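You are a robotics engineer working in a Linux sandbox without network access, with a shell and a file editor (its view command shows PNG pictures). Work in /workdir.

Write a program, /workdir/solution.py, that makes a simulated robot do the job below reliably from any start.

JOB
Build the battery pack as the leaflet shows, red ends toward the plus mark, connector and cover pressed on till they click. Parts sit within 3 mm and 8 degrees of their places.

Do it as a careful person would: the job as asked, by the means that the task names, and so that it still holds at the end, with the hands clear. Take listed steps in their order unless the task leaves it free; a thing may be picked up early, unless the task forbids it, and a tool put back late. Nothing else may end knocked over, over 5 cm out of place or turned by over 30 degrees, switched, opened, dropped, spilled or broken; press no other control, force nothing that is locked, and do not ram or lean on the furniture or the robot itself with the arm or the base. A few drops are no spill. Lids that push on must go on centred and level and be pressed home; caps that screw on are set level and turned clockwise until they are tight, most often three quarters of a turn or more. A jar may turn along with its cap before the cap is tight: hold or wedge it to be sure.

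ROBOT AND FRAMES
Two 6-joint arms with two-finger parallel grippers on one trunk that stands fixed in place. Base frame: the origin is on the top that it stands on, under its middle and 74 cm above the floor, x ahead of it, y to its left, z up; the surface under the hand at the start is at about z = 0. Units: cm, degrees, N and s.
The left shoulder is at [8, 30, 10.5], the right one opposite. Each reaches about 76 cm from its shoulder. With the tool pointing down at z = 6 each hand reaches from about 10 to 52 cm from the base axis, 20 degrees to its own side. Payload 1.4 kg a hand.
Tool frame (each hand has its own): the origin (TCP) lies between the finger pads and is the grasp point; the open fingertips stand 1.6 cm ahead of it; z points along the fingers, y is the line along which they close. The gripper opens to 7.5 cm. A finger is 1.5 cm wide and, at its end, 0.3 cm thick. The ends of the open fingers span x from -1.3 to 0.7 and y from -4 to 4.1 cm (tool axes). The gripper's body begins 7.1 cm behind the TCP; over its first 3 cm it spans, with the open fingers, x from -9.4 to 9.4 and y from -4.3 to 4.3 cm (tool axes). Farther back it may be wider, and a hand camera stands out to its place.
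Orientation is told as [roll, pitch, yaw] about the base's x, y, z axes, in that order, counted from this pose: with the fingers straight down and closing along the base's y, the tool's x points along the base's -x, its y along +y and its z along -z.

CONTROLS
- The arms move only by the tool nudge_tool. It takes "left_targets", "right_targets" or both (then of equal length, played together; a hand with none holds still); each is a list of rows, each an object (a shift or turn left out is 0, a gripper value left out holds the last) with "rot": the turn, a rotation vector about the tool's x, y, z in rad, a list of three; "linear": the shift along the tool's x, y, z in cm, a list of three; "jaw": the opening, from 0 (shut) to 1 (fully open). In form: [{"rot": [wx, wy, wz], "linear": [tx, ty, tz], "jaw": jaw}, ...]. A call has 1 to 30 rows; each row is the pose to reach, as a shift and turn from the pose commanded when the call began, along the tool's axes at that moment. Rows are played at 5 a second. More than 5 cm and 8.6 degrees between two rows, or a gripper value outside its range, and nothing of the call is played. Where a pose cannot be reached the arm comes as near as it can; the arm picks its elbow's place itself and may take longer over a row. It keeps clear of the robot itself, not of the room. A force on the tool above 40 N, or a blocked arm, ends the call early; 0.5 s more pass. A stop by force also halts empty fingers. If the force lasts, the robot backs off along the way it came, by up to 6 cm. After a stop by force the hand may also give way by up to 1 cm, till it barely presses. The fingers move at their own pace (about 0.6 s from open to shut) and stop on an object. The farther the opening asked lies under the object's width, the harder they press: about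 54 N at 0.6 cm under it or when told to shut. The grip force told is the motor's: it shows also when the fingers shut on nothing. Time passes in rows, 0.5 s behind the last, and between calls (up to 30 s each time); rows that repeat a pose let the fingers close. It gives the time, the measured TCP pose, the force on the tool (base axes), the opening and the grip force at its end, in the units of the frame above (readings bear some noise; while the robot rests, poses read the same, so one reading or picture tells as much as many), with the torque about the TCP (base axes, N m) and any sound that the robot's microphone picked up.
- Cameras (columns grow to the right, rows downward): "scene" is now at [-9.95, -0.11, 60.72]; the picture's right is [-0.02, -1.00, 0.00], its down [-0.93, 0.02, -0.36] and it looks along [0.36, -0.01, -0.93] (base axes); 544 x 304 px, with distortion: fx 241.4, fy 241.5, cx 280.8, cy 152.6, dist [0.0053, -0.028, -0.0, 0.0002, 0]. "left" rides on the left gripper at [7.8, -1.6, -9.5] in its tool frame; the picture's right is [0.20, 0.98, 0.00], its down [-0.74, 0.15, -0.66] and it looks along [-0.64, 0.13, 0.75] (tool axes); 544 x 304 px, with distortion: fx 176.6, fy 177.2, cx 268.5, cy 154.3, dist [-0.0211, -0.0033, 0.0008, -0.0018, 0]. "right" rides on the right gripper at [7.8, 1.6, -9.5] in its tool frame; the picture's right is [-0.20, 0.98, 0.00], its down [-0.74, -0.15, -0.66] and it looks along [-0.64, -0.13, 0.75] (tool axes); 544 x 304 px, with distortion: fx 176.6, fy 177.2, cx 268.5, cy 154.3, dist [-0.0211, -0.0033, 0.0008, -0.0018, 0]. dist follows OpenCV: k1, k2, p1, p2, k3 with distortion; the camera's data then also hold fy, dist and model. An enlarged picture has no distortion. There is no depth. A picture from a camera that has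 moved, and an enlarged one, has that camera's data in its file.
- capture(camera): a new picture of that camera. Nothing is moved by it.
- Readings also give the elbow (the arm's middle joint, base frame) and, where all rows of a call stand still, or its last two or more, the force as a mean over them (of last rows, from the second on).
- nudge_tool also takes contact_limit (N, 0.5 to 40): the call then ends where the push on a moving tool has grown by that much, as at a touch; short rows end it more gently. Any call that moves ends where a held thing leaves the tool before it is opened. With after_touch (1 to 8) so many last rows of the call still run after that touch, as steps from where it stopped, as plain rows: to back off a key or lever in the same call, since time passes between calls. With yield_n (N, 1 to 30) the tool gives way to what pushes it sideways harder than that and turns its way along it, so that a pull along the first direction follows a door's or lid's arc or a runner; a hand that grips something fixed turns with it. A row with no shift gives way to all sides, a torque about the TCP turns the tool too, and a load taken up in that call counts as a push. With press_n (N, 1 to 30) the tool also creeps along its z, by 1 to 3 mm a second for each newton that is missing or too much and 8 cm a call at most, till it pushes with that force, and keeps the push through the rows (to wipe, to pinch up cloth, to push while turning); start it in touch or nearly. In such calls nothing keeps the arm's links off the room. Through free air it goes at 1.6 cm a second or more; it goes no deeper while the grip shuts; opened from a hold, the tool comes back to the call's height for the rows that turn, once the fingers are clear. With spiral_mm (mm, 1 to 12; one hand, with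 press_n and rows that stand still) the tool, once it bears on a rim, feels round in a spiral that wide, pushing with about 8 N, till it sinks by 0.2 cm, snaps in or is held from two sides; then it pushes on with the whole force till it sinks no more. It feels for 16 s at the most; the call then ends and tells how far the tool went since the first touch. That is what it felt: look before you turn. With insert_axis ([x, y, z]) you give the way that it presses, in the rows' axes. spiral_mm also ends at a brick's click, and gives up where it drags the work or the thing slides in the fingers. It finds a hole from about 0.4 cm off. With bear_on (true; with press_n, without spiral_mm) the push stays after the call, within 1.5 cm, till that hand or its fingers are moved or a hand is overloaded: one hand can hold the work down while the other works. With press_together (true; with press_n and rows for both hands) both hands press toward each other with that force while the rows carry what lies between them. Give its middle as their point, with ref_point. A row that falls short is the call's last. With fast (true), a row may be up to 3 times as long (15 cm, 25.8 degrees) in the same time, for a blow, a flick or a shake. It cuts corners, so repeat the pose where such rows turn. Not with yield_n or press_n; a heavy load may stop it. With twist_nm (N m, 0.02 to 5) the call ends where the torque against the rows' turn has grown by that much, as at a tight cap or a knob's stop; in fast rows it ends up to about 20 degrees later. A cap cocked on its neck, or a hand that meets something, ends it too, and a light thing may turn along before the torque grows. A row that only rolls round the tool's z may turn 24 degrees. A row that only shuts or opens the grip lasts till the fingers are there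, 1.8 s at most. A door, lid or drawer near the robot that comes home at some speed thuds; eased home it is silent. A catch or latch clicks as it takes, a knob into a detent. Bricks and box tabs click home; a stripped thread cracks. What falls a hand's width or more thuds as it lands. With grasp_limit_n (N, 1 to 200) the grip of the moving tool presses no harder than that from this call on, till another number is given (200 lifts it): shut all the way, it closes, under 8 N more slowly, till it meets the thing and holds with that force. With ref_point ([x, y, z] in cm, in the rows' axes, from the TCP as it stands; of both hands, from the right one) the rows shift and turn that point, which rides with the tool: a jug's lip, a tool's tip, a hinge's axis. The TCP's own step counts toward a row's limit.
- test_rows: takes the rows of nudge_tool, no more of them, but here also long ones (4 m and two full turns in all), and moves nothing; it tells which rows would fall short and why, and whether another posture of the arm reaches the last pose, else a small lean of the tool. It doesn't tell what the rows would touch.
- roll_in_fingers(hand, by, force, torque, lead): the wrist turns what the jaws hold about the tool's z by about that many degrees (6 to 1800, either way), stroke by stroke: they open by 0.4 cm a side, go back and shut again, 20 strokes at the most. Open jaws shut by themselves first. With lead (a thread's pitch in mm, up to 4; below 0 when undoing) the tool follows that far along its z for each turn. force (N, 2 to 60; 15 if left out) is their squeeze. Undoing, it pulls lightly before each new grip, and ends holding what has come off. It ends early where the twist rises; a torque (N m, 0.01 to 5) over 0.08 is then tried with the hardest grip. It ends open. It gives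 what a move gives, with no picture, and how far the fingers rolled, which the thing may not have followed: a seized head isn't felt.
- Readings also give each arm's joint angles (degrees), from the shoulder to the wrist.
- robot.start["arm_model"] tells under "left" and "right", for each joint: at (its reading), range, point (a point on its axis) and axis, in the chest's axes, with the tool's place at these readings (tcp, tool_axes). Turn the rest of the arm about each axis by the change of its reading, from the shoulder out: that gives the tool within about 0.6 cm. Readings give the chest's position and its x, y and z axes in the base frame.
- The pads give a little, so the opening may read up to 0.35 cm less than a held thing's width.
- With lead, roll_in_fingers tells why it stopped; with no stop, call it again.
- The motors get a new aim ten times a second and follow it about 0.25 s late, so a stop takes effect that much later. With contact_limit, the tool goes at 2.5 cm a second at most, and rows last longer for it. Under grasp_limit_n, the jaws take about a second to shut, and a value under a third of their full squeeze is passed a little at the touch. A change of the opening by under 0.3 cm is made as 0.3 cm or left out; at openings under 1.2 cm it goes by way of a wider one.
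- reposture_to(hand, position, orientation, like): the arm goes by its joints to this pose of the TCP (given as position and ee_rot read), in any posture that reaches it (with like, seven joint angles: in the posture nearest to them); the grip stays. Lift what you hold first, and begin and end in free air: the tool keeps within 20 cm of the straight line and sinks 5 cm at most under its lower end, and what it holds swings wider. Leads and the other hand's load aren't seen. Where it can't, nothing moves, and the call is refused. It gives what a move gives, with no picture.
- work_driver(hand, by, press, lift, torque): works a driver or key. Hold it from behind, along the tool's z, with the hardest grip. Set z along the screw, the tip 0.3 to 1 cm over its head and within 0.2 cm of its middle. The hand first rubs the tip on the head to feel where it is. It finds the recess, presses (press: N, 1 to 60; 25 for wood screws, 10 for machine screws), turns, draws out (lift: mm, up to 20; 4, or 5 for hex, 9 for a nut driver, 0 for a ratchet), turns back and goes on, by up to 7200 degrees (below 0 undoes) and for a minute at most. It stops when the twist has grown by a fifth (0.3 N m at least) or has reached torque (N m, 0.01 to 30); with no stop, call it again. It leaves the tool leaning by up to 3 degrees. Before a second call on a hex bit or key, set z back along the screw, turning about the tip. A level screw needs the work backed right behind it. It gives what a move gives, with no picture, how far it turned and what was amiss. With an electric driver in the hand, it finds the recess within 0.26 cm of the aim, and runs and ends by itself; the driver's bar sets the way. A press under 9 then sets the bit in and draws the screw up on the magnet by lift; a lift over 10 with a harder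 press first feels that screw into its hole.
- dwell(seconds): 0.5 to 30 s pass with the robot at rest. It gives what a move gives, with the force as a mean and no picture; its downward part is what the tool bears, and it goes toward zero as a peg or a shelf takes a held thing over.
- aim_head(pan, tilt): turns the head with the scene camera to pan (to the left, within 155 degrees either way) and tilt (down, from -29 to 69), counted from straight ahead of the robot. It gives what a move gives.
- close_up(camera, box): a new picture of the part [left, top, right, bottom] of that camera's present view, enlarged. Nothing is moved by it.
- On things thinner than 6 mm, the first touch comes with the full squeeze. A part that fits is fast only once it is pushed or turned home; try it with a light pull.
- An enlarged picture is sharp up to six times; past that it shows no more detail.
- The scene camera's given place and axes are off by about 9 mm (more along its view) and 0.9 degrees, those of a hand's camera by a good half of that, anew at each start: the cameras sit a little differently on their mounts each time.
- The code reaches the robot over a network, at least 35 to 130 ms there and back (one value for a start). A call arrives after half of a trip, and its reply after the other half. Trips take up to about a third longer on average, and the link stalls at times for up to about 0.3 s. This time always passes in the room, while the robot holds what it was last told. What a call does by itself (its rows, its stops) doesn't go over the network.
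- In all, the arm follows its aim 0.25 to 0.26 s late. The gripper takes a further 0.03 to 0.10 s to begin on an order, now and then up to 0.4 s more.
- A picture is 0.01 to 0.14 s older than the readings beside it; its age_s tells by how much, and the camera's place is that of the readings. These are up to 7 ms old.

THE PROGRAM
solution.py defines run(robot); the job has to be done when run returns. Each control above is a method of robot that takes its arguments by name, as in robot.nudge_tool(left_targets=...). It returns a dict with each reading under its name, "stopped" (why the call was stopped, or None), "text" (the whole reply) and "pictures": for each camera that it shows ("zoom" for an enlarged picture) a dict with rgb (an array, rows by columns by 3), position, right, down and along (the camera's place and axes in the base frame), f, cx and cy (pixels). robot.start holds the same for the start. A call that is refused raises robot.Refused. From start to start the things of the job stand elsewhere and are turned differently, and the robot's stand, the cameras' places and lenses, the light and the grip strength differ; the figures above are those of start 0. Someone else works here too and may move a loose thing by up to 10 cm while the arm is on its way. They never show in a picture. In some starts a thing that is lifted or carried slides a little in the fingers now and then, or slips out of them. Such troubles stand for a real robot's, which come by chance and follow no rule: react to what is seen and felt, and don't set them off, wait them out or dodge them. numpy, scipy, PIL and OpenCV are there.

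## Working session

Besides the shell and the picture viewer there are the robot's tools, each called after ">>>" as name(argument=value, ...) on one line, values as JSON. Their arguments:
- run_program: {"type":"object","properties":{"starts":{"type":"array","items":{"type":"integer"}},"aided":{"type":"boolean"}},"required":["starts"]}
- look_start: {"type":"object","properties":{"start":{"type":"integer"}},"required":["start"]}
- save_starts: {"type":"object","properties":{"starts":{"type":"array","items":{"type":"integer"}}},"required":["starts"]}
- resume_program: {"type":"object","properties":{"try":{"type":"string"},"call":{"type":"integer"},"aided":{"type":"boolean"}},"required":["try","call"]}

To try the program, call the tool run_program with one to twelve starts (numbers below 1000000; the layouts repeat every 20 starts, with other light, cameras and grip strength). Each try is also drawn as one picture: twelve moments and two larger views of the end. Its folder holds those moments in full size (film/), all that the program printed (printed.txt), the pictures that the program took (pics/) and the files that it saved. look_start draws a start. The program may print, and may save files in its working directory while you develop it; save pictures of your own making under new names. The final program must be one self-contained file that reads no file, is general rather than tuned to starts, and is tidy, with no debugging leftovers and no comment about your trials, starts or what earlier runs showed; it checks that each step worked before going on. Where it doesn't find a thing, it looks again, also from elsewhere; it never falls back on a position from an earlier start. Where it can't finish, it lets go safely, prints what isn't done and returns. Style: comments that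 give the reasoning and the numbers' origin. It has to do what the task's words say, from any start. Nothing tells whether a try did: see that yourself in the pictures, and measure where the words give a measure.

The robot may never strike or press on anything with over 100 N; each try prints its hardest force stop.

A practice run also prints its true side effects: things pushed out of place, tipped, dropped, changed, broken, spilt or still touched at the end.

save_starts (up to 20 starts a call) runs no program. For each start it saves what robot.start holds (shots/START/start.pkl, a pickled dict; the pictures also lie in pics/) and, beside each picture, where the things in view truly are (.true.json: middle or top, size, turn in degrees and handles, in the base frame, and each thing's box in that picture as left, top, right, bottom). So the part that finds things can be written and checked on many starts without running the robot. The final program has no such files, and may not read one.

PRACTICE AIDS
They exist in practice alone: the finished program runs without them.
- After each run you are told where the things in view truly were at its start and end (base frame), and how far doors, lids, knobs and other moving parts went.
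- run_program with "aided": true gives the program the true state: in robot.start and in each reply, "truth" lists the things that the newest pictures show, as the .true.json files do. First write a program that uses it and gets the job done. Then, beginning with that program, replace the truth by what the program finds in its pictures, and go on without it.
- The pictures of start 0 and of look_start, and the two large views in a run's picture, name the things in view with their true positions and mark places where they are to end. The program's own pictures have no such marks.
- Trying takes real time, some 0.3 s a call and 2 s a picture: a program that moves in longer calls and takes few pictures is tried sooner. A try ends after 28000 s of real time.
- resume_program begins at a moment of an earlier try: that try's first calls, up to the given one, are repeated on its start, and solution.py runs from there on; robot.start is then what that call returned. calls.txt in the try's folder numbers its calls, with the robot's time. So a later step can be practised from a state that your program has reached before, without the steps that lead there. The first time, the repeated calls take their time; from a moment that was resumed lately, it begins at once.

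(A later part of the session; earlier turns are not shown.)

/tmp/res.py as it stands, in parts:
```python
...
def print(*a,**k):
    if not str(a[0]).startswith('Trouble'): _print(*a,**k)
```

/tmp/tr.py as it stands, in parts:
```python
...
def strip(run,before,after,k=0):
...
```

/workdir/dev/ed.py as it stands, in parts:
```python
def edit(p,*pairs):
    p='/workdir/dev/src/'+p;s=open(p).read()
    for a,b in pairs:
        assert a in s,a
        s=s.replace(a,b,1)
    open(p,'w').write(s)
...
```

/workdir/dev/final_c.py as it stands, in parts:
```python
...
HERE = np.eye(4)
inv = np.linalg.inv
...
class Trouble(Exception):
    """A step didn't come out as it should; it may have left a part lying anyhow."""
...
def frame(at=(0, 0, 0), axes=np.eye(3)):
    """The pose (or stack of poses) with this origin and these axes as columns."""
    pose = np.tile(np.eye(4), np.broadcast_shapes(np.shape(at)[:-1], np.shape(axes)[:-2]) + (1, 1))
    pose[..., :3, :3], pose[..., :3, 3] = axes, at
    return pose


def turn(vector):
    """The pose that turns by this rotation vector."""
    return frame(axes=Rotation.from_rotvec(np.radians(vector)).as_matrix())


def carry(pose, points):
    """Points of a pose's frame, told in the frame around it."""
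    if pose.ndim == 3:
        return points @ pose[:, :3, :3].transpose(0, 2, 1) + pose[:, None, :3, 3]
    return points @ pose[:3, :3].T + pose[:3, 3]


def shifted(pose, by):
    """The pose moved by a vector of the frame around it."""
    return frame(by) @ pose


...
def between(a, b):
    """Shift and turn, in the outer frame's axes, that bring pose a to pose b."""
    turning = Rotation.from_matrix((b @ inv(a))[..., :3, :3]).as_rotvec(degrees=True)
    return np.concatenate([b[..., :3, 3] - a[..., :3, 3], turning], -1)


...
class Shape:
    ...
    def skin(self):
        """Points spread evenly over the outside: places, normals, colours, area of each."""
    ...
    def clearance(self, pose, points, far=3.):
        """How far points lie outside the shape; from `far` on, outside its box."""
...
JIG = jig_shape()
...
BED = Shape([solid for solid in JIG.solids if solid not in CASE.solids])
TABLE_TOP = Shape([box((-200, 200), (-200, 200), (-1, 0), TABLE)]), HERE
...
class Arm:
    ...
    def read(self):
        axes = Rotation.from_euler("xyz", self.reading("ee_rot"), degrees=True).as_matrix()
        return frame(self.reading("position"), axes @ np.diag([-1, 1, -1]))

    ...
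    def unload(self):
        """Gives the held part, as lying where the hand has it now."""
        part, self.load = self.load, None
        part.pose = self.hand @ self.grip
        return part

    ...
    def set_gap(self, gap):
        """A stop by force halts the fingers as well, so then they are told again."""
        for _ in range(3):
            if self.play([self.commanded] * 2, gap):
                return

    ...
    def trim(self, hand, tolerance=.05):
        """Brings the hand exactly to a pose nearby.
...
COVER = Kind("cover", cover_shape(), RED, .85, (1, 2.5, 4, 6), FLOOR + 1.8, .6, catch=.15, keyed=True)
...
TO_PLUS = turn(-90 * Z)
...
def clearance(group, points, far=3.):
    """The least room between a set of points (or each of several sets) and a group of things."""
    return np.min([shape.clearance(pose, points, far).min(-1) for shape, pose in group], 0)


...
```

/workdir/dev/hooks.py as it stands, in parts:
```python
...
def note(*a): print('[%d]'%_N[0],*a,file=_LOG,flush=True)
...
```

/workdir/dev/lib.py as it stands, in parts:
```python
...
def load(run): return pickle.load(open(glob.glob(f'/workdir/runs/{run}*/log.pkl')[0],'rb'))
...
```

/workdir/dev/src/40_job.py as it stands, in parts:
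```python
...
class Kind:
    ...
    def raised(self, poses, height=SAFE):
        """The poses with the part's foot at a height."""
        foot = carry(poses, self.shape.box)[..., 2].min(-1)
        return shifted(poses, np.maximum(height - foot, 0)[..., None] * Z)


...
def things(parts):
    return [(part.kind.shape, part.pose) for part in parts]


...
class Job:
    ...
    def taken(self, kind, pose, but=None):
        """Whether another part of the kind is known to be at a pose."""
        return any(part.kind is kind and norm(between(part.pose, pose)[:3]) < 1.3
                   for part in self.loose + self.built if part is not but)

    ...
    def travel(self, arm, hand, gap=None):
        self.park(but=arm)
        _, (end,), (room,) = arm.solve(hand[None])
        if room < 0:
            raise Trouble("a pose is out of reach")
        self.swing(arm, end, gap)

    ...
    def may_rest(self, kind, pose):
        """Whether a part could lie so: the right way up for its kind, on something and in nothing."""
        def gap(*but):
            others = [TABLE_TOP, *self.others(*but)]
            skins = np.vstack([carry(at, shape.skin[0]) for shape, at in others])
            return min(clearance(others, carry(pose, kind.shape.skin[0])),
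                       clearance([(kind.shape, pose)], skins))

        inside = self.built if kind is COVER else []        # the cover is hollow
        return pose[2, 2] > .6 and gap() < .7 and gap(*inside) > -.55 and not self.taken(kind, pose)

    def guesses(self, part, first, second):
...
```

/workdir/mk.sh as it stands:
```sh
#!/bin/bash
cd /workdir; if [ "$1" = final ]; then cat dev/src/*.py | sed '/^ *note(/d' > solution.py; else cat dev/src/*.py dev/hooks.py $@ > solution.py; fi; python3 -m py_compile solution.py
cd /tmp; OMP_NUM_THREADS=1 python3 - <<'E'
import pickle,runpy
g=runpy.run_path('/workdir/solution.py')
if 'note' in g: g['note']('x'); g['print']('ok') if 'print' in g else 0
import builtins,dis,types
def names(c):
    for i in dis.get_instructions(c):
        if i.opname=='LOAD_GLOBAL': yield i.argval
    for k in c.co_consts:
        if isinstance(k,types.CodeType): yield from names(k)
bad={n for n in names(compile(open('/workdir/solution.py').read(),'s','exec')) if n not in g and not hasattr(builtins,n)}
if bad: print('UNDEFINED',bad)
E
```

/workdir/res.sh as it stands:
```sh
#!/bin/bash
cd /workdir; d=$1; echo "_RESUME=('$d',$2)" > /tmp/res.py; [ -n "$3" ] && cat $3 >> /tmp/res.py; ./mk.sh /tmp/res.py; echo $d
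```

View /workdir/runs/083_start8106/film.png

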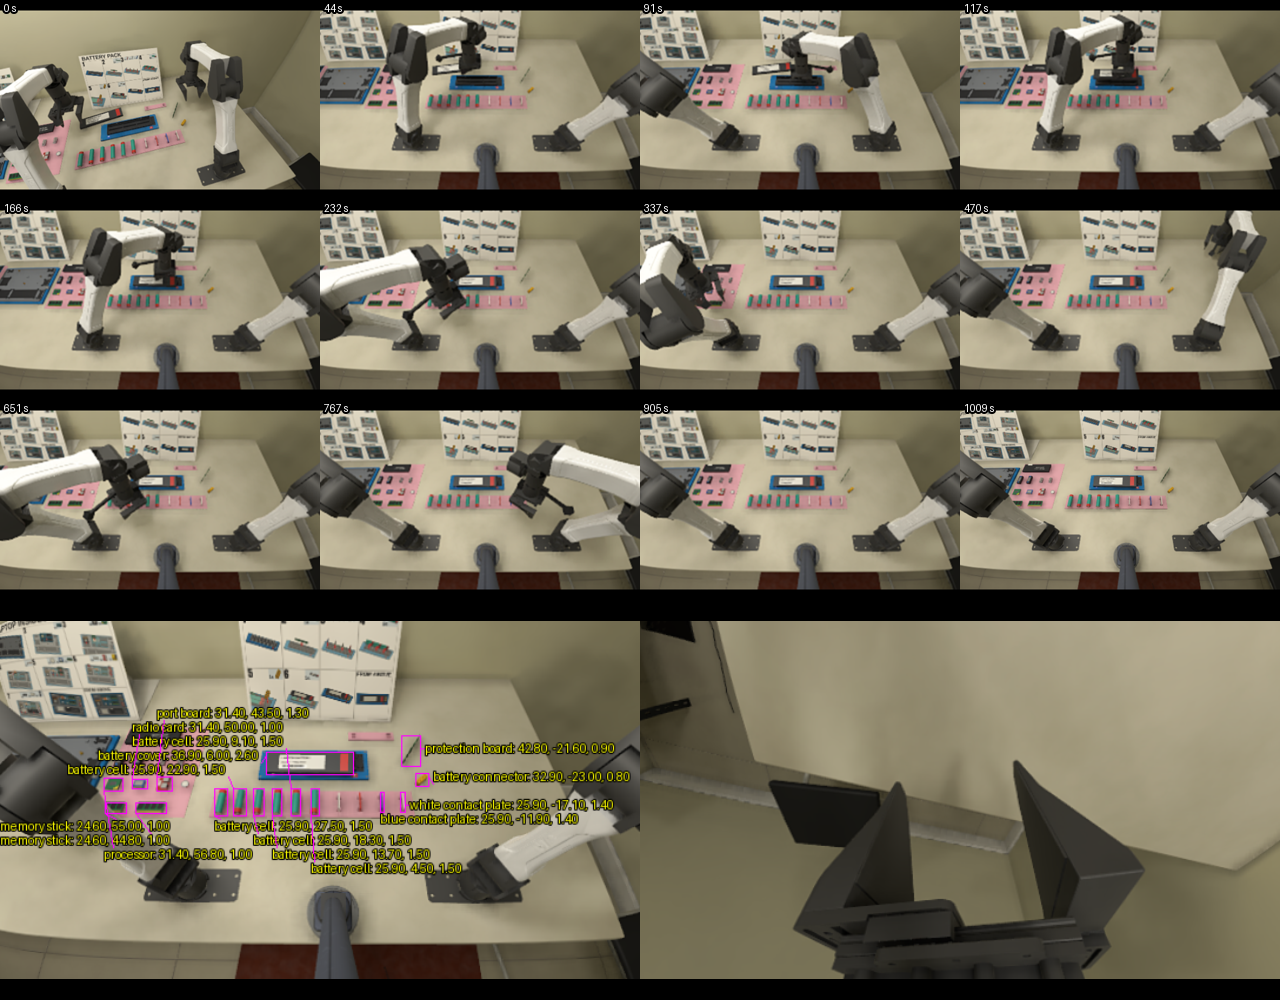

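```bash
cd /workdir && sed -n 1210,1318p dev/final_c.py; sed -n 1415,1546p dev/final_c.py
```

```text
    def others(self, *but):
        """Everything on the table that is known."""
        return [(JIG, HERE), *self.pads, *things(p for p in self.loose + self.built if p not in but)]

    @property
    def tall(self):
        return [*self.leaflets, (ROBOT, self.rig.base)]

    # -- looking

    def find_jig(self, view):
        """Fixes the frame on the jig, and learns the head camera's mount from it."""
        search, told = Search(view, [TABLE_TOP]), view.pose
        search.hide([arm.limbs for arm in self.rig.arms])
        found = search.find(JIG, JIG_BLUE, lambda p: norm(p, axis=1) < 75)
        if not found or found[0][1] < .6:
            raise Trouble("the jig isn't to be seen")
        fit = Fit(JIG, found[0][0], [view], [], (.7, .7, 1, .03, .03, 1.5), reaches=(14, 6, 2.5))
        # The camera's own place is the less sure one: the jig stands on the table.
        sight = fit.pose[:3, 3] - view.eye
        self.rig.base = inv(shifted(fit.pose, -sight * fit.pose[2, 3] / sight[2]))
        view.pose = inv(fit.pose) @ told
        self.head_mount = inv(self.rig.base @ told) @ view.pose
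        self.pads, self.leaflets = list(search.pads()), search.leaflets()

    def survey(self):
        """Looks over the table with the head's camera."""
        self.park()
        self.rig.call("aim_head", pan=next(self.pans) if self.head_mount is None else 0, tilt=60)
        view = self.rig.look("scene", zoom=2.85)
        if self.head_mount is None:
            self.find_jig(view)
        else:
            view.pose = view.pose @ self.head_mount
        self.loose = []
        self.clearings = self.collect(view, [arm.limbs for arm in self.rig.arms]).clearings(TABLE_GRID)

    def fit_loose(self, kind, guess, view, others, doubt=1):
        """Fits a part that rests on its foot; the long cover may lie aslant on a mat's edge."""
        spread = (.3, .3, .3, .03, 1.5, 2) if kind is COVER else (.2, .2, .003, .03, .2, 3)
        reach = max(doubt * view.f / norm(guess[:3, 3] - view.eye) / 2, 5)
        return Fit(kind.shape, guess, [view], others, np.multiply(spread, (doubt, doubt, 1, 1, 1, 1)),
                   guess, (reach, max(reach / 3, 4), 2.5))

    def fit_along(self, kind, pose, view, others, doubt=1):
        """Shade can hide a white plate's end, and the board's chips can be taken for each
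        other; so these are tried farther along their length, too."""
        slides = (0, 1, -1, 2, -2) if kind.key in (WHITE, GREEN) else (0,)
        return surest(self.fit_loose(kind, guess, view, others, doubt)
                      for guess in pose @ frame(np.outer(slides, X)))

    def identify(self, search, kind, region, others):
        """Fits of a kind in a view, the surest first. Their merit is the share of colour
        times the share of edges that fit."""
        found = []
        for pose, share in search.find(kind.shape, kind.key, region):
            fit = self.fit_along(kind, pose, search.view, others)
            if clearance(others, fit.pose[None, :3, 3]) > -.1:      # not inside another thing
                found.append((share * fit.quality, fit))
        return sorted(found, key=lambda f: -f[0])

    def collect(self, view, hidden):
        """Adds the parts that are still wanted and that a view shows."""
        search = Search(view, [TABLE_TOP, *self.pads])
        search.hide([*hidden, (JIG, HERE), *self.tall, *things(self.built)])
        # Large parts first: their red and white is then not taken for a plate's.
        for kind in (COVER, CELL, BOARD, CONNECTOR, *PLATES.values()):
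            search.hide([(p.kind.halo, p.pose) for p in self.loose])
            count = sum(seat.kind is kind for seat in self.open) - len(self.known(kind))
            if count > 0:
                found = self.identify(search, kind, self.near_work, self.others())
                self.loose += [Part(kind, fit.pose) for merit, fit in found
                               if self.credible(kind, fit.pose, merit)][:count]
        return search

    def credible(self, kind, pose, merit):
        """Even in shade a part shows half its colour and half its edges. More is asked of white,
        which any glint passes for, and where nothing was to be had before."""
        doubts = sum(p.kind is kind and norm(between(p.pose, pose)[:3]) < 3 for p in self.phantoms)
        outside = JIG.clearance(HERE, carry(pose, kind.shape.box)).min() > -.3
        return outside and merit > .24 + .1 * (doubts + (kind.key == WHITE))

    def look_round(self, arm):
        self.collect(arm.look(zoom=1.9), [arm.fingers, self.rig.partner(arm).limbs])

    def known(self, kind):
        return [part for part in self.loose if part.kind is kind]

    def taken(self, kind, pose, but=None):
        """Whether another part of the kind is known to be at a pose."""
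        return any(part.kind is kind and norm(between(part.pose, pose)[:3]) < 1.3
                   for part in self.loose + self.built if part is not but)

    def comb(self, kind):
        """Looks for a part with the hands' cameras, from all round each arm's foot."""
        for arm, swing in itertools.product(self.rig.arms, (130, 90, 50, 10, -30)):
            self.park(but=arm)
            self.swing(arm, np.r_[swing, DRAWN_IN[1], 0])
            self.look_round(arm)
            if self.known(kind):
                return
        missed = [part for part in self.phantoms if part.kind is kind]
        raise Trouble(f"no {kind.name} is to be seen", *missed[-1:])

    def near_work(self, points):
        """Where parts may lie: round the jig, but not on a leaflet, which pictures them too."""
        free = clearance(self.tall, points[:, None] + 5 * Z) > 0
        return free & (norm(points, axis=1) < 46) & (carry(inv(self.rig.base), points)[:, 0] > -8)

    def sight_part(self, arm, part, view):
        """Finds a loose part's pose anew in a view of the hand's camera: by its colours, and
        by its edges alone, as a face in the arm's shadow loses its colour. True if it lies
        about where it was thought to; otherwise its grasp has to be planned again."""
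        kind, before, others = part.kind, part.pose, [arm.fingers, *self.others(part)]
        search = Search(view, [TABLE_TOP, *self.pads])
        search.hide([arm.fingers])
        # Moved along its length, the cover still fits by its sides; only its red patch tells.
        far = 11 if kind is COVER else 2
        found = self.identify(search, kind, lambda p: kind.shape.clearance(before, p) < far, others)
        fits = [fit for _, fit in found if not self.taken(kind, fit.pose, but=part)]
        fit = surest([*fits[:1], self.fit_along(kind, before, view, others, 2.5)])
        # A round cell shows few edges. Bright metal can show 0.45 of a white plate's, and the
        # cover's sides make half of its own.
        if fit.quality > {CELL: .35, PLATES["white"]: .48, COVER: .55}.get(kind, .42):
            part.pose = max(fit.pose @ kind.turns, key=lambda p: p[:3, 0] @ before[:3, 0])
            return norm(between(before, part.pose) / (2.5, 2.5, 2.5, 15, 15, 15)) < 1
        count = len(self.known(kind))
        self.loose.remove(part)
        self.phantoms.append(part)
        self.look_round(arm)
        if len(self.known(kind)) < count:
            raise Trouble(f"the {kind.name} isn't where it was")
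        return False

    def sight_load(self, arm, view, first=False):
        """Finds how the held part sits in the fingers. One view tells too little of its depth
        and pitch; those are kept as they were when it was taken. Between the pads it can only
        slide along, so a later look moves it across only if that fits much better."""
        kind, pose = arm.load.kind, arm.hand @ arm.grip
        closing, up = arm.hand[:3, 1], pose[:3, 2]
        pivot = frame(carry(arm.hand, (TIP - .3) * Z), np.c_[np.cross(closing, up), closing, up])
        free, slid = (Fit(kind.shape, pose, [view], [arm.fingers, *self.others()], spread, pivot)
                      for spread in ((.15, .04, .003, .03, .03, .3), (.2, .002, .003, .02, .02, .02)))
        fit = free if first or free.quality > slid.quality + .2 else slid
        if fit.quality < .1:
            raise Trouble(f"the {kind.name} isn't to be made out in the fingers")
        arm.grip = inv(arm.hand) @ fit.pose

    def still_there(self, arm, part):
        """A last look from right over a part: someone else may have moved it meanwhile."""
        view = self.look_at_tips(arm, part.kind)
        fit = self.fit_loose(part.kind, part.pose, view, [arm.fingers, *self.others(part)])
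        return fit.quality > .25

    def look_at_tips(self, arm, kind=CELL):
        """One picture of the fingertips, a part's near half and what lies round them."""
        half = min(kind.shape.size[0] / 2, 5.5)
        return arm.look(carry(arm.hand, np.array([(half + 1, 0, 2), (-1, 0, 2)])), 2.)

    # -- planning

    def distrust(self, arm, hands):
        """A hand pose counts as a failure till it has proved good; this is the cost of being
        like one. So after any trouble the next try is made from elsewhere."""
        return sum(5 * np.exp(-np.sum((between(hands, hand) / (3, 3, 3, 25, 25, 25)) ** 2, 1))
                   for failed, hand in self.failures if failed is arm)

    def efforts(self, arm, kind, grasps, poses, obstacles, wider=AMPLE):
        """What each grasp costs at each pose; without end where it can't be had."""
        hands = (poses[:, None] @ grasps).reshape(-1, 4, 4)
        above = (kind.raised(poses)[:, None] @ grasps).reshape(-1, 4, 4)
        readings, joints, room = arm.solve(np.vstack([hands, above]))
        room = room.reshape(2, -1).min(0)
        cost = np.where(room > 3, np.maximum(10 - room, 0) / 4, np.inf)
        # With the elbow bent by over 135 degrees the gripper comes close to its own arm;
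        # by under 38, a small step of the hand is a large one of the joints.
        elbow = joints[:, 2].reshape(2, -1)
        cost += (np.maximum(elbow[0] - 135, 0) + np.maximum(38 - elbow.min(0), 0)) / 2
        cost += self.distrust(arm, hands)
        able = np.flatnonzero(np.isfinite(cost))
        opened = [hand_points(kind.opening(grasp, wider)) for grasp in grasps]
        fingers, body = (np.array(points)[able % len(grasps)] for points in zip(*opened))
        for at, points, keep, group in (
                (hands, fingers, .4, [*obstacles, *self.leaflets]),
                (hands, body, 1.5, [*obstacles, *self.leaflets, TABLE_TOP]),
                (readings, np.hstack([fingers, body]), 1., [(ROBOT, HERE)])):
            clear = clearance(group, carry(at[able], points), keep + 1.5)
            cost[able] += np.where(clear > keep - 1, 12 * np.maximum(keep - clear, 0), np.inf)
        # The robot halts its hand up to 2 cm short of its own body, so more room there is better.
        cost[able] += 2 * np.maximum(2.5 - clear, 0)
        return cost.reshape(len(poses), -1)

    def clear_places(self, part):
        """Poses in which a part could stand on the bare table, the nearest to the jig first."""
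        shape = part.kind.shape
        # The fingers want 2 cm round it; the table counts as clear along its middle line.
        line = np.linspace(-.5, .5, 7)[:, None] * shape.size[0] * X
        spots = TABLE_GRID[::2, ::6][self.clearings[::2, ::6] > 2 + shape.size[1] / 2]
        turns = turn(np.arange(0, 360, 45)[:, None] * Z)
        poses = (frame(spots - shape.low[2] * Z)[:, None] @ turns).reshape(-1, 4, 4)
        lines = carry(poses, line)
        cells = np.round(lines - TABLE_GRID[0, 0])[..., :2].astype(int)
        cells = np.clip(cells, 0, np.subtract(self.clearings.shape, 1))
        room = self.clearings[cells[..., 0], cells[..., 1]].min(1)
        poses = poses[np.minimum(room, clearance(self.others(part), lines, 5)) > 2 + shape.size[1] / 2]
        return poses[np.argsort(norm(poses[:, :2, 3], axis=1), kind="stable")][:240]

    def plan(self, seats):
        """The arm, the part, the grasp, the seat and the pose to go on with. Parts of a kind
        are shared out among their seats so that as many as can go straight in. Where none
        can, the seat is None and the pose a place on the table from which the part can."""
        kind = seats[0].kind
        seats = [seat for seat in seats if seat.kind is kind]
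        parts = self.known(kind)

        def costs(poses, obstacles):        # by pose, arm and grasp
            return np.stack([self.efforts(arm, kind, kind.grasps, np.array(poses), obstacles)
                             for arm in self.rig.arms], 1)

        taking = np.vstack([costs([part.pose], self.others(part)) for part in parts]) + kind.costs
        taking += [[.3 * (arm is not self.busy)] for arm in self.rig.arms]
        seating = np.array([costs(seat.pose @ kind.turns, []) for seat in seats])
        seating[..., kind.endwise] = np.inf
        direct = taking[:, None, None] + seating
        least = np.minimum(direct.min((2, 3, 4)), 1e3)
        p, s = min(zip(*linear_sum_assignment(least)), key=lambda pair: least[pair])
        if least[p, s] > 10 and len(places := self.clear_places(parts[p])):
            resting = costs(places, self.others(parts[p]))
            onward = (resting + kind.costs + seating[s].min(0)).min((1, 2), keepdims=True)
            detour = taking[p] + resting + onward
            if detour.min() + 6 < least[p, s]:
                place, a, g = np.unravel_index(detour.argmin(), detour.shape)
                return self.rig.arms[a], parts[p], kind.grasps[g], None, places[place]
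        if least[p, s] == 1e3:
            self.phantoms.append(parts[p])
            raise Trouble(f"no grasp brings the {kind.name} to its seat")
        t, a, g = np.unravel_index(direct[p, s].argmin(), direct[p, s].shape)
        return self.rig.arms[a], parts[p], kind.grasps[g], seats[s], seats[s].pose @ kind.turns[t]

    # -- moving
```

```bash
cd /workdir && cat > /tmp/q1.py <<'E'
import pickle,runpy,numpy as np,re,glob
np.set_printoptions(precision=2,suppress=True,linewidth=200)
g=runpy.run_path('/workdir/dev/final_c.py'); globals().update(g)
for s in (8106,8117,8113,8110,8108,8100):
    F=pickle.load(open(f'/workdir/runs/083_start{s}/fits.pkl','rb'))
    L=[(i,f) for i,f in enumerate(F) if f['by']=='locate']
    for n in sorted({f['n'] for i,f in L})[:2]:
        best=sorted([(i,f) for i,f in L if f['n']==n],key=lambda t:-t[1]['q'])[:2]
        for i,f in best:
            pose=f['pose'];others=[TABLE_TOP,(JIG,HERE)]
            skins=np.vstack([carry(at,sh.skin[0]) for sh,at in others])
            a=clearance(others,carry(pose,COVER.shape.skin[0]));b=clearance([(COVER.shape,pose)],skins)
            print(s,n,i,'q%.2f'%f['q'],between(frame((0,0,0))@TO_PLUS,pose),'gaps %.2f %.2f'%(a,b))
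    print([l.strip()[:150] for l in open(f'/workdir/runs/083_start{s}/notes.txt') if 'located' in l or 'CORNER' in l][:4])
E
python3 /tmp/q1.py; sed -n 594,735p dev/final_c.py
```

```text
8106 134 58 q0.69 [ -1.28   4.84   1.97 -18.18   3.66 177.48] gaps -0.49 -0.59
8106 134 60 q0.67 [ -1.41   0.66   2.12  -2.32 -11.48  -1.6 ] gaps -0.42 -0.59
8106 148 73 q0.67 [ -1.38   0.88   2.17  -2.72 -11.97  -1.56] gaps -0.47 -0.60
8106 148 77 q0.67 [ -1.38   0.88   2.17  -2.72 -11.96  -1.56] gaps -0.47 -0.60
['[79] CORNER [-1.3  1.3  0. ]', '[140]    located []', '[154]    located []', '[311]    located []']
8117 129 64 q0.72 [ -1.48   0.76   2.45  -2.52 -12.47  -1.64] gaps -0.18 -0.60
8117 129 60 q0.72 [ -1.48   0.76   2.45  -2.51 -12.47  -1.64] gaps -0.18 -0.60
8117 143 85 q0.72 [ -1.47   0.75   2.42  -2.57 -12.35  -1.7 ] gaps -0.21 -0.60
8117 143 77 q0.72 [ -1.47   0.75   2.42  -2.57 -12.35  -1.69] gaps -0.21 -0.60
['[76] CORNER [-1.3  1.3  0. ]', '[135]    located []', '[149]    located []', '[372]    located []']
8113 131 59 q0.65 [ -1.51   0.91   2.37  -2.2  -12.08  -1.37] gaps -0.19 -0.60
8113 131 63 q0.65 [ -1.51   0.91   2.37  -2.19 -12.08  -1.37] gaps -0.19 -0.60
8113 145 84 q0.68 [ -1.5    0.94   2.4   -2.41 -12.12  -1.33] gaps -0.20 -0.60
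8113 145 76 q0.68 [ -1.5    0.94   2.4   -2.4  -12.11  -1.33] gaps -0.20 -0.60
['[76] CORNER [-1.3  1.3  0. ]', '[137]    located []', '[151]    located []', '[487]    located []']
8110 105 61 q0.71 [ 0.87 -1.35  2.36  0.75  6.11  0.06] gaps -0.14 -0.57
8110 105 63 q0.71 [ 0.87 -1.35  2.36  0.75  6.11  0.06] gaps -0.14 -0.57
8110 119 72 q0.71 [ 0.82 -1.34  2.38  0.95  5.94  0.06] gaps -0.15 -0.58
8110 119 80 q0.71 [ 0.81 -1.23  2.4   0.68  5.95 -0.02] gaps -0.14 -0.60
['[84] CORNER [ 1.3 -1.3  0. ]', '[111]    located []', '[125]    located [(0.21, True, 0.0, -0.3, 2.9)]', '[164]    located []']
8108 123 67 q0.59 [ 1.35  1.09  2.42 -2.31 10.7   1.42] gaps -0.15 -0.59
8108 123 75 q0.51 [ 1.33  1.07  2.12 -2.3   5.38  1.57] gaps -0.17 -0.59
8108 137 92 q0.58 [ 1.34  1.07  2.48 -2.22 10.69  1.38] gaps -0.15 -0.59
8108 137 84 q0.57 [ 1.34  1.07  2.48 -2.22 10.69  1.37] gaps -0.15 -0.59
['[102] CORNER [1.3 1.3 0. ]', '[129]    located []', '[143]    located []', '[422]    located []']
8100 100 69 q0.61 [ 1.31 -1.94  1.51 -0.08  8.47 -0.12] gaps -0.49 -0.59
8100 100 59 q0.57 [ 1.17 -1.53  1.79  0.11 12.31 -0.08] gaps -0.45 -0.59
8100 120 72 q0.68 [ 3.3  -2.26  1.01 -1.5   9.49 -7.78] gaps -0.51 -0.59
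8100 120 76 q0.63 [ 3.18 -1.91  1.21 -0.75 12.52 -7.47] gaps -0.51 -0.60
['[79] CORNER [ 1.3 -1.3  0. ]', '[106]    located [(0.2, True, 0.2, -0.5, 2.9)]', '[126]    located []', '[228]    located [(0.2, True, -0.3, -0.1, 2.8)]']
class Search:
    """Finds things in a view by their colours, wherever they rest on the supports."""

    def __init__(self, view, supports):
        self.view, self.supports, self.maps = view, supports, {}
        self.open = (view.image.max(2) > 0).astype(np.float32)
        image = cv2.GaussianBlur(view.image, (0, 0), .7)
        self.tint = chroma(image)
        # The light falls off in shadows and toward the picture's rim, so brightness is taken
        # from the table and the mats nearby. In blue they are alike and white stands out most.
        small = cv2.resize(image, None, fx=1 / 8, fy=1 / 8, interpolation=cv2.INTER_AREA)
        ground = np.min([norm(chroma(small) - chroma(np.array(c)), axis=2) for c in (TABLE, PINK)], 0)
        bare = ((ground < .06) & (small[..., 2] > .55)).astype(np.float32)
        sums = [cv2.GaussianBlur(a, (0, 0), view.f / 100) + 1e-3 for a in (bare * small[..., 2], bare)]
        self.bright = image[..., 2] / cv2.resize(sums[0] / sums[1], tuple(view.size))

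    def hide(self, things):
        """Leaves out the parts of the picture that known things cover."""
        for shape, pose in things:
            for solid in shape.bulk:
                pixels = self.view.project(carry(pose, solid.corners))
                if np.abs(pixels).max() < 1e4:      # all of it is in front of the camera
                    cv2.fillConvexPoly(self.open, cv2.convexHull(np.round(pixels).astype(np.int32)), 0)

    def likeness(self, colour):
        """From 0 to 1 for each pixel. Thin things mix with their ground, so half the
        colour's strength is enough where the hue is right."""
        if colour not in self.maps:
            wanted = chroma(np.array(colour, np.float32))
            if norm(wanted) > .2:
                share = self.tint @ wanted / (wanted @ wanted)
                aside = self.tint @ (wanted[::-1] * (1, -1)) / (wanted @ wanted)
                alike = ramp(share, .25, .55) * np.exp(-(aside / np.maximum(share, .25) / .35) ** 2)
            else:
                bright, shade = self.bright, (.62, .48) if colour[1] < .5 else (1.08, 1.18)
                if colour == WHITE:
                    # A plate is 1.8 cm wide at most; what is wider is paper or lamplit table.
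                    wide = np.ones(2 * [int(2.7 * self.view.f / self.view.eye[2])])
                    bright = bright / np.maximum(cv2.morphologyEx(bright, cv2.MORPH_OPEN, wide), 1)
                alike = ramp(norm(self.tint - wanted, axis=2), .3, .15) * ramp(bright, *shade)
            self.maps[colour] = alike.astype(np.float32)
        return self.maps[colour]

    def match(self, colour, points):
        """How like the colour the points look, and whether they can be seen at all."""
        pixels = self.view.project(points).astype(np.float32)
        return [cv2.remap(image, pixels, None, cv2.INTER_LINEAR)
                for image in (self.likeness(colour), self.open)]

    def score(self, shape, key, poses, thinning=1):
        """For each pose: the area that has its expected colour, less what fails to and
        what spills over the outline; and the same as a share of the whole."""
        points, normals, colours, area = shape.skin
        normals = normals[::thinning] @ poses[:, :3, :3].transpose(0, 2, 1)
        points, colours = carry(poses, points[::thinning]), colours[::thinning]
        facing = np.einsum("nki,ni->nk", normals, unit(self.view.eye - poses[:, :3, 3]))
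        right = whole = 1e-6
        for colour in set(map(tuple, colours)) - {STEEL, DARK, OCHRE}:      # mirrors and fine lines
            own = (colours == colour).all(1)
            weight = np.maximum(facing[:, own], 0) * area * thinning
            if colour == WHITE:         # it shows grey but on upward faces
                weight *= normals[:, own, 2] > .7
            alike, seen = self.match(colour, points[:, own])
            right = right + (weight * seen * alike).sum(1)
            whole = whole + (weight * (.3 + .7 * seen)).sum(1)
        # Of two points over each other beside the thing, one lies outside its outline.
        steps = [s for s in itertools.product(np.linspace(-1, 1, 5), repeat=2) if 1 in np.abs(s)]
        middle, half = (shape.low + shape.high) / 2, shape.size / 2 + (.45, .45, 0)
        rings = [middle + np.insert(steps, 2, level, 1) * half for level in (-1, 1)]
        spill = np.minimum(*[np.multiply(*self.match(key, carry(poses, ring))) for ring in rings])
        share = right / whole - .7 * spill.mean(1)
        return whole * (share - .35), share

    def climb(self, shape, key, pose, second=None):
        """The best pose near a rough one, by random steps that take after the best ones.
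        With a search of a second view, its height and tilt are sought, too."""
        def judged(poses, thinning=1):
            return np.mean([s.score(shape, key, poses, thinning) for s in (self, second) if s], 0)

        random, length = np.random.default_rng(0), shape.size[0]
        free = np.eye(6) if second else np.eye(6)[[0, 1, 5]]
        spread = .2 + length / 8, .2 + min(shape.size[1:]) / 8, .5, 20, 60 / length, 60 / length
        scatter = np.diag(free @ spread) ** 2
        for thinning in (3,) * 7 + (1,) * 3:
            steps = random.multivariate_normal(np.zeros(len(free)), scatter, 16 * len(free))
            merit = judged(pose @ moved(HERE, steps @ free), thinning)[0]
            best = steps[np.argsort(-merit)[:len(steps) // 6]]
            pose = pose @ moved(HERE, best.mean(0) @ free)
            scatter = .3 * scatter + .7 * best.T @ best / len(best)
        return *np.ravel(judged(pose[None])), pose

    def rested(self, shape, poses):
        """Poses moved along the line of sight till they rest on what lies under their middle."""
        middles = poses[:, :3, 3]
        under = np.max([np.where(s.clearance(p, middles * (1, 1, 0)) < .01, 2 * p[2, 3], 0)
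                        for s, p in self.supports], 0)
        rays = middles - self.view.eye
        return shifted(poses, rays * ((under - shape.low[2] - middles[:, 2]) / rays[:, 2])[:, None])

    def find(self, shape, key, region):
        """Upright poses and their shares, the best first. key is the colour that gives the
        thing away; region tells which places are worth a look."""
        random, eye = np.random.default_rng(0), self.view.eye
        pixels = random.permutation(np.argwhere(self.likeness(key) * self.open > .5))[:40000]
        rays = self.view.rays(pixels[:, ::-1].astype(float))
        rays = rays[rays[:, 2] < -.15]
        ground = eye + rays * cast_all(self.supports, eye, rays)[0][:, None]
        worth = region(ground)
        rays, ground = rays[worth], ground[worth]
        if not len(rays):
            return []
        # Each square centimetre that shows the colour gets the same number of guesses.
        _, square, count = np.unique(np.round(ground[:, :2]), axis=0, return_inverse=True,
                                     return_counts=True)
        pick = random.choice(len(rays), int(np.clip(150 * len(count), 3000, 20000)),
                             p=1 / count[square.ravel()] / len(count))
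        rays, ground = rays[pick], ground[pick]
        # A guess puts a point of the thing's top on a pixel's ray, at any turn.
        points, normals, colours, _ = shape.skin
        marks = points[(colours == key).all(1) & (normals[:, 2] > .5)]
        marks = marks[random.integers(len(marks), size=len(pick))]
        height = ground[:, 2] + marks[:, 2] - shape.low[2]
        poses = (frame(eye + rays * ((height - eye[2]) / rays[:, 2])[:, None])
                 @ turn(random.uniform(0, 360, (len(pick), 1)) * Z) @ frame(-marks))
        poses = self.rested(shape, poses)
        merit = np.concatenate([self.score(shape, key, batch, 7)[1]
                                for batch in np.array_split(poses, len(poses) // 3000 + 1)])
        merit[merit < max(.15, merit.max() / 2)] = -np.inf
        found, best = [], []
        while merit.max() > -np.inf and len(found) < 30:
            pose = poses[merit.argmax()]
            apart = norm(poses[:, :3, 3] - pose[:3, 3], axis=1) / shape.size[0]
            merit[(apart < 1 / 3) & (poses[:, :3, 0] @ pose[:3, 0] > .7)] = -np.inf
            merit[apart < 1.5] -= .05       # so that one cluttered spot doesn't use up all tries
            found.append(self.climb(shape, key, pose))
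        for _, share, pose in sorted(found, key=lambda f: -f[0]):
            if share > .3 and all(shape.clearance(other, carry(pose, points[::10])).mean() > .5
                                  for other, _ in best):
                best.append((self.rested(shape, pose[None])[0], share))
        return sorted(best, key=lambda b: -b[1])

    def patches(self, mask, height, bridged):
```

```bash
cd /workdir && grep -n -A12 "def may_rest" dev/src/40_job.py && python3 - <<'E'
exec(open('/workdir/dev/ed.py').read())
edit('40_job.py',('''        def gap(*but):
            others = [TABLE_TOP, *self.others(*but)]
''','''        def gap(others):
'''),
('''        inside = self.built if kind is COVER else []        # the cover is hollow
        return pose[2, 2] > .6 and gap() < .7 and gap(*inside) > -.55 and not self.taken(kind, pose)
''','''        near = solid = [TABLE_TOP, *self.others()]
        if kind is COVER:       # it is hollow: the case and the cells may reach up into it
            solid = [TABLE_TOP, (BED, HERE), *self.pads, *things(self.loose)]
        return pose[2, 2] > .6 and gap(near) < .7 and gap(solid) > -.55 and not self.taken(kind, pose)
'''))
E
cat dev/drop.py; grep -n "^TROUBLES\|^SAFE\|^PACK\|SAFE, \|TROUBLES" dev/src/40_job.py | head; sed -n 881,890p dev/final_c.py
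python3 - <<'E'
import pickle,glob
for r in ['076_start10336','076_start10442','074_start8082','074_start8087','074_start8090','074_start8098','073_start8062','073_start8065','072_start8044']:
    S=pickle.load(open(f'/workdir/runs/{r}/states.pkl','rb'))
    print(r,[(k,len(v['open'])) for k,v in S.items() if k!='start'][-4:], open(f'/workdir/runs/{r}/printed.txt').read()[-60:].replace('\n','|'))
E
```

```text
810:    def may_rest(self, kind, pose):
811-        """Whether a part could lie so: the right way up for its kind, on something and in nothing."""
812-        def gap(*but):
813-            others = [TABLE_TOP, *self.others(*but)]
814-            skins = np.vstack([carry(at, shape.skin[0]) for shape, at in others])
815-            return min(clearance(others, carry(pose, kind.shape.skin[0])),
816-                       clearance([(kind.shape, pose)], skins))
817-
818-        inside = self.built if kind is COVER else []        # the cover is hollow
819-        return pose[2, 2] > .6 and gap() < .7 and gap(*inside) > -.55 and not self.taken(kind, pose)
820-
821-    def guesses(self, part, first, second):
822-        """Kinds and rough poses for a stray part: in a seat, or within 13 cm of where it was
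# induced drops: my own hand opens at a chosen phase, once for a seat
TROUBLES=45
_DROP=dict(done=set(),phase=None,n=0,last=0,trouble=0); _PHASES=globals().get('_PHASES',('lift','mid','mid','end','trim','trim'))
_REPEAT=globals().get('_REPEAT',1)
_WHICH=globals().get('_WHICH',None)
_pl=Job.plan
def _pp(self,*a,**k):
    r=_pl(self,*a,**k); D=_DROP; D['job']=self
    if 'rng' not in D: D['rng']=np.random.default_rng(int(abs(self.rig.base[0,3])*1e4)+globals().get('_SEED',0))
    key=(len(self.open),sum(k[0]==len(self.open) for k in D['done'])%_REPEAT); D['phase']=None
    if key not in D['done'] and (not _WHICH or any(w in r[1].kind.name for w in _WHICH)) and (r[1].kind is not CELL or D['rng'].random()<.6 or D['done'].add(key)):
        D['phase']=D['rng'].choice(_PHASES); D['key']=key
    return r
Job.plan=_pp
_c2=Rig.call
def _cc(self,name,**k):
    D=_DROP
    if name=='nudge_tool' and D['phase']:
        arm=[a for a in self.arms if a.load and a.side+'_targets' in k]
        names=[f.name for f in traceback.extract_stack()]
        rows=k[arm[0].side+'_targets'] if arm else None
        at=None
        if arm and 'jaw' not in rows[0]:
            if D['phase']=='lift' and 'rise' in names: at=min(1,len(rows)-1)
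            if D['phase']=='mid' and 'swing' in names: at=int(D['rng'].integers(len(rows)))
            if D['phase']=='end' and 'swing' in names and len(rows)<30: at=len(rows)-1
            if D['phase']=='trim' and 'trim' in names: at=len(rows)-1
        if at is not None:
            note('DROP',arm[0].load.kind.name,D['phase'],at,len(rows)); D['done'].add(D['key']); D['phase']=None; D['trouble']=D['fh']=0
            rows=rows[:min(at+1,28)]; rows[-1]={**rows[-1],'jaw':min(1,(arm[0].gap+1.2)/7.5)}; rows+=[rows[-1]]*2
            r=_c2(self,name,**{**k,arm[0].side+'_targets':rows[-30:]}); r=dict(r); r['stopped']='dropped'; return r
    return _c2(self,name,**k)
Rig.call=_cc
_fh=Job.retrieve
def _rt(self):
    D=_DROP
    if len(self.open)!=D['last']: D['last']=len(self.open);D['trouble']=0
    D['trouble']+=1
    if D['trouble']>4: raise RuntimeError('stuck')
    _fh(self)
Job.retrieve=_rt
_frh=Job.free_hands
def _f2(self):
    D=_DROP; D['fh']=D.get('fh',0)+1 if D.get('fhk')==len(self.open) else 0; D['fhk']=len(self.open)
    if D['fh']>12: raise RuntimeError('stuck2')
    _frh(self)
Job.free_hands=_f2
_print=print
def print(*a,**k):
    if not str(a[0]).startswith('Trouble'): _print(*a,**k)
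5:PACK, SAFE = 3.3, 4.6       # how high the pack reaches, and how high what travels stays
7:TROUBLES = 20       # so many, and the job is given up
31:        self.carried = max(SAFE, PACK + shape.size[0] / 2 * np.sin(np.radians(15)))
987:        for _ in range(TROUBLES):
    def grips(self, width):
        """The pads give by up to 0.35 cm, and empty fingers shut to nothing."""
        return max(width - .4, .05) < self.gap < width + .25

    def unload(self):
        """Gives the held part, as lying where the hand has it now."""
        part, self.load = self.load, None
        part.pose = self.hand @ self.grip
        return part

076_start10336 [(313, 4), (342, 3), (370, 2), (412, 1)] The pack is built.|
076_start10442 [(337, 3), (367, 2), (391, 2), (430, 1)] The pack is built.|
074_start8082 [(271, 11), (356, 11), (384, 10), (463, 10)] ouble: let go.|Trouble: let go.|RuntimeError('plates done')|
074_start8087 [(276, 11), (353, 11), (389, 10), (467, 10)] ouble: let go.|Trouble: let go.|RuntimeError('plates done')|
074_start8090 [(279, 11), (358, 11), (393, 10), (476, 10)] ouble: let go.|Trouble: let go.|RuntimeError('plates done')|
074_start8098 [(280, 11), (363, 11), (391, 10), (469, 10)] ouble: let go.|Trouble: let go.|RuntimeError('plates done')|
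073_start8062 [(771, 3), (798, 2), (819, 2), (865, 1)] The pack is built.|
073_start8065 [(183, 11), (211, 10), (270, 10), (298, 9)] RuntimeError('stuck')|
072_start8044 [(572, 4), (602, 3), (638, 2), (685, 1)] The pack is built.|
```

```bash
cd /workdir && cat > dev/askew.py <<'E'
TROUBLES=12
_wi=Job.work_in; _K=[0]; _TR=[0]
def _tru():
    for c in _CALLS[::-1]:
        t=[x for x in c[2].get('truth',[]) if 'cover' in x['name']]
        if t: return t[0]['centre'],t[0]['yaw'],t[0]['tilt']
def _w(self,arm,pose):
    if arm.load.kind is COVER and _K[0]<len(_OFFS):
        dx,dy,yaw=_OFFS[_K[0]]; _K[0]+=1; kind=COVER; _TR[0]=0
        at=shifted(pose,np.array((dx,dy,0.)))@turn(yaw*Z)
        self.travel(arm, kind.raised(at, kind.carried)@inv(arm.grip))
        arm.trim(kind.raised(at,4.4)@inv(arm.grip),.2)
        part=arm.unload(); arm.set_gap(7.4)
        print('DROP',dx,dy,yaw,'call',_N[0]); note('DROP',dx,dy,yaw)
        raise Trouble('let go',part)
    return _wi(self,arm,pose)
Job.work_in=_w
_lo=Job.locate
def _l2(self,part):
    r=_lo(self,part); print('  located',bool(r),between(frame((0,0,0))@TO_PLUS,part.pose),'truth',_tru()); return r
Job.locate=_l2
_frh=Job.free_hands
def _f2(self):
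    _TR[0]+=1
    if _TR[0]>7: raise RuntimeError('stuck')
    _frh(self)
Job.free_hands=_f2
_sh=Job.slide_home
def _s2(self,arm):
    n=_N[0]; _sh(self,arm); print('slide',_N[0]-n,'calls ->',self.rig.latched)
Job.slide_home=_s2
E
(echo "_OFFS=[(1.5,.5,0),(-1.5,-1,3),(.3,2,-7),(2.6,0,0)]"; cat dev/askew.py) > /tmp/h.py && ./res.sh 076_start10336 412 /tmp/h.py
```

```text
076_start10336
```

>>> resume_program(try="076_start10336", call=412, aided=true)

```text
start 10336: the program ran to its end; ended at 710 s after 118 calls; force stops 0; side effects: none; picture: runs/084_start10336/film.png
truly, at the start (base frame, cm): battery cell middle [25.9, 22.5, 1.5], turned 90.0 degrees; battery cell middle [25.9, 17.9, 1.5], turned 90.0 degrees; battery cell middle [25.6, 13.3, 1.5], turned 90.0 degrees; battery cell middle [25.9, 8.7, 1.5], turned 90.0 degrees; battery cell middle [25.9, 4.1, 1.5], turned 90.0 degrees; battery cell middle [26.0, -0.5, 1.5], turned 90.0 degrees; blue contact plate middle [25.9, -16.9, 1.4], turned -90.0 degrees; white contact plate middle [25.9, -6.5, 1.4], turned -90.0 degrees; white contact plate middle [25.9, -22.1, 1.4], turned -90.0 degrees; red contact plate middle [25.9, -11.7, 1.4], turned -90.0 degrees; protection board middle [45.2, -14.7, 1.2], turned -115.0 degrees; battery connector middle [34.3, -18.3, 0.8], turned -54.0 degrees; battery cover middle [47.6, 10.7, 0.6], turned -90.0 degrees; lid hinge middle [38.9, 36.0, 1.4], turned 0.0 degrees; coin cell middle [31.4, 33.0, 1.0], turned -90.0 degrees; lid hinge middle [38.9, 41.0, 1.4], turned 0.0 degrees
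truly, at the end (base frame, cm): battery cell middle [39.1, 7.2, 2.1], turned 0.0 degrees; battery cell middle [38.9, -7.1, 2.1], turned 180.0 degrees; battery cell middle [36.7, -7.2, 2.1], turned 180.0 degrees; battery cell middle [36.8, 7.2, 2.1], turned 0.0 degrees; battery cell middle [39.0, 0.1, 2.1], turned 0.0 degrees; battery cell middle [36.8, -0.1, 2.1], turned -180.0 degrees; protection board middle [40.7, 0.0, 2.1], turned -90.0 degrees; battery connector middle [38.3, -12.3, 2.0], turned -91.0 degrees; battery cover middle [42.9, 0.5, 2.1], turned -87.0 degrees; leaflet middle [64.3, -1.9, 13.3], turned -89.0 degrees; coin cell middle [31.4, 33.0, 1.0], turned -90.0 degrees; lid hinge middle [38.9, 36.0, 1.4], turned 0.0 degrees; port board middle [31.4, 38.5, 1.3], turned -90.0 degrees; lid hinge middle [38.9, 41.0, 1.4], turned 0.0 degrees; memory stick middle [24.6, 39.8, 1.0], turned -90.0 degrees; flat battery middle [47.4, 46.0, 1.3], turned -90.0 degrees
DROP 1.5 0.5 0 call 432
Trouble: let go.
  located True [ 4.71  0.52  2.11 -1.24 31.59  2.39] truth ([42.9, 0.5, 2.1], -87.0, 32)
Trouble: no grasp reaches the cover.
  located True [ 4.73  0.5   1.95 -0.99 31.96  2.9 ] truth ([42.9, 0.5, 2.1], -87.0, 32)
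Trouble: no grasp reaches the cover.
  located True [ 4.7   0.54  2.   -0.99 31.79  2.86] truth ([42.9, 0.5, 2.1], -87.0, 32)
Trouble: no grasp reaches the cover.
  located True [ 4.82  0.33  1.61 -2.3  32.12  1.97] truth ([42.9, 0.5, 2.1], -87.0, 32)
Trouble: no grasp reaches the cover.
  located True [ 4.76  0.5   1.94 -1.02 32.37  2.74] truth ([42.9, 0.5, 2.1], -87.0, 32)
Trouble: no grasp reaches the cover.
  located True [ 4.72  0.5   2.01 -0.94 31.93  2.87] truth ([42.9, 0.5, 2.1], -87.0, 32)
Trouble: no grasp reaches the cover.
  located True [ 4.7   0.49  1.99 -0.96 31.94  2.83] truth ([42.9, 0.5, 2.1], -87.0, 32)
Trouble: no grasp reaches the cover.
RuntimeError('stuck')
```

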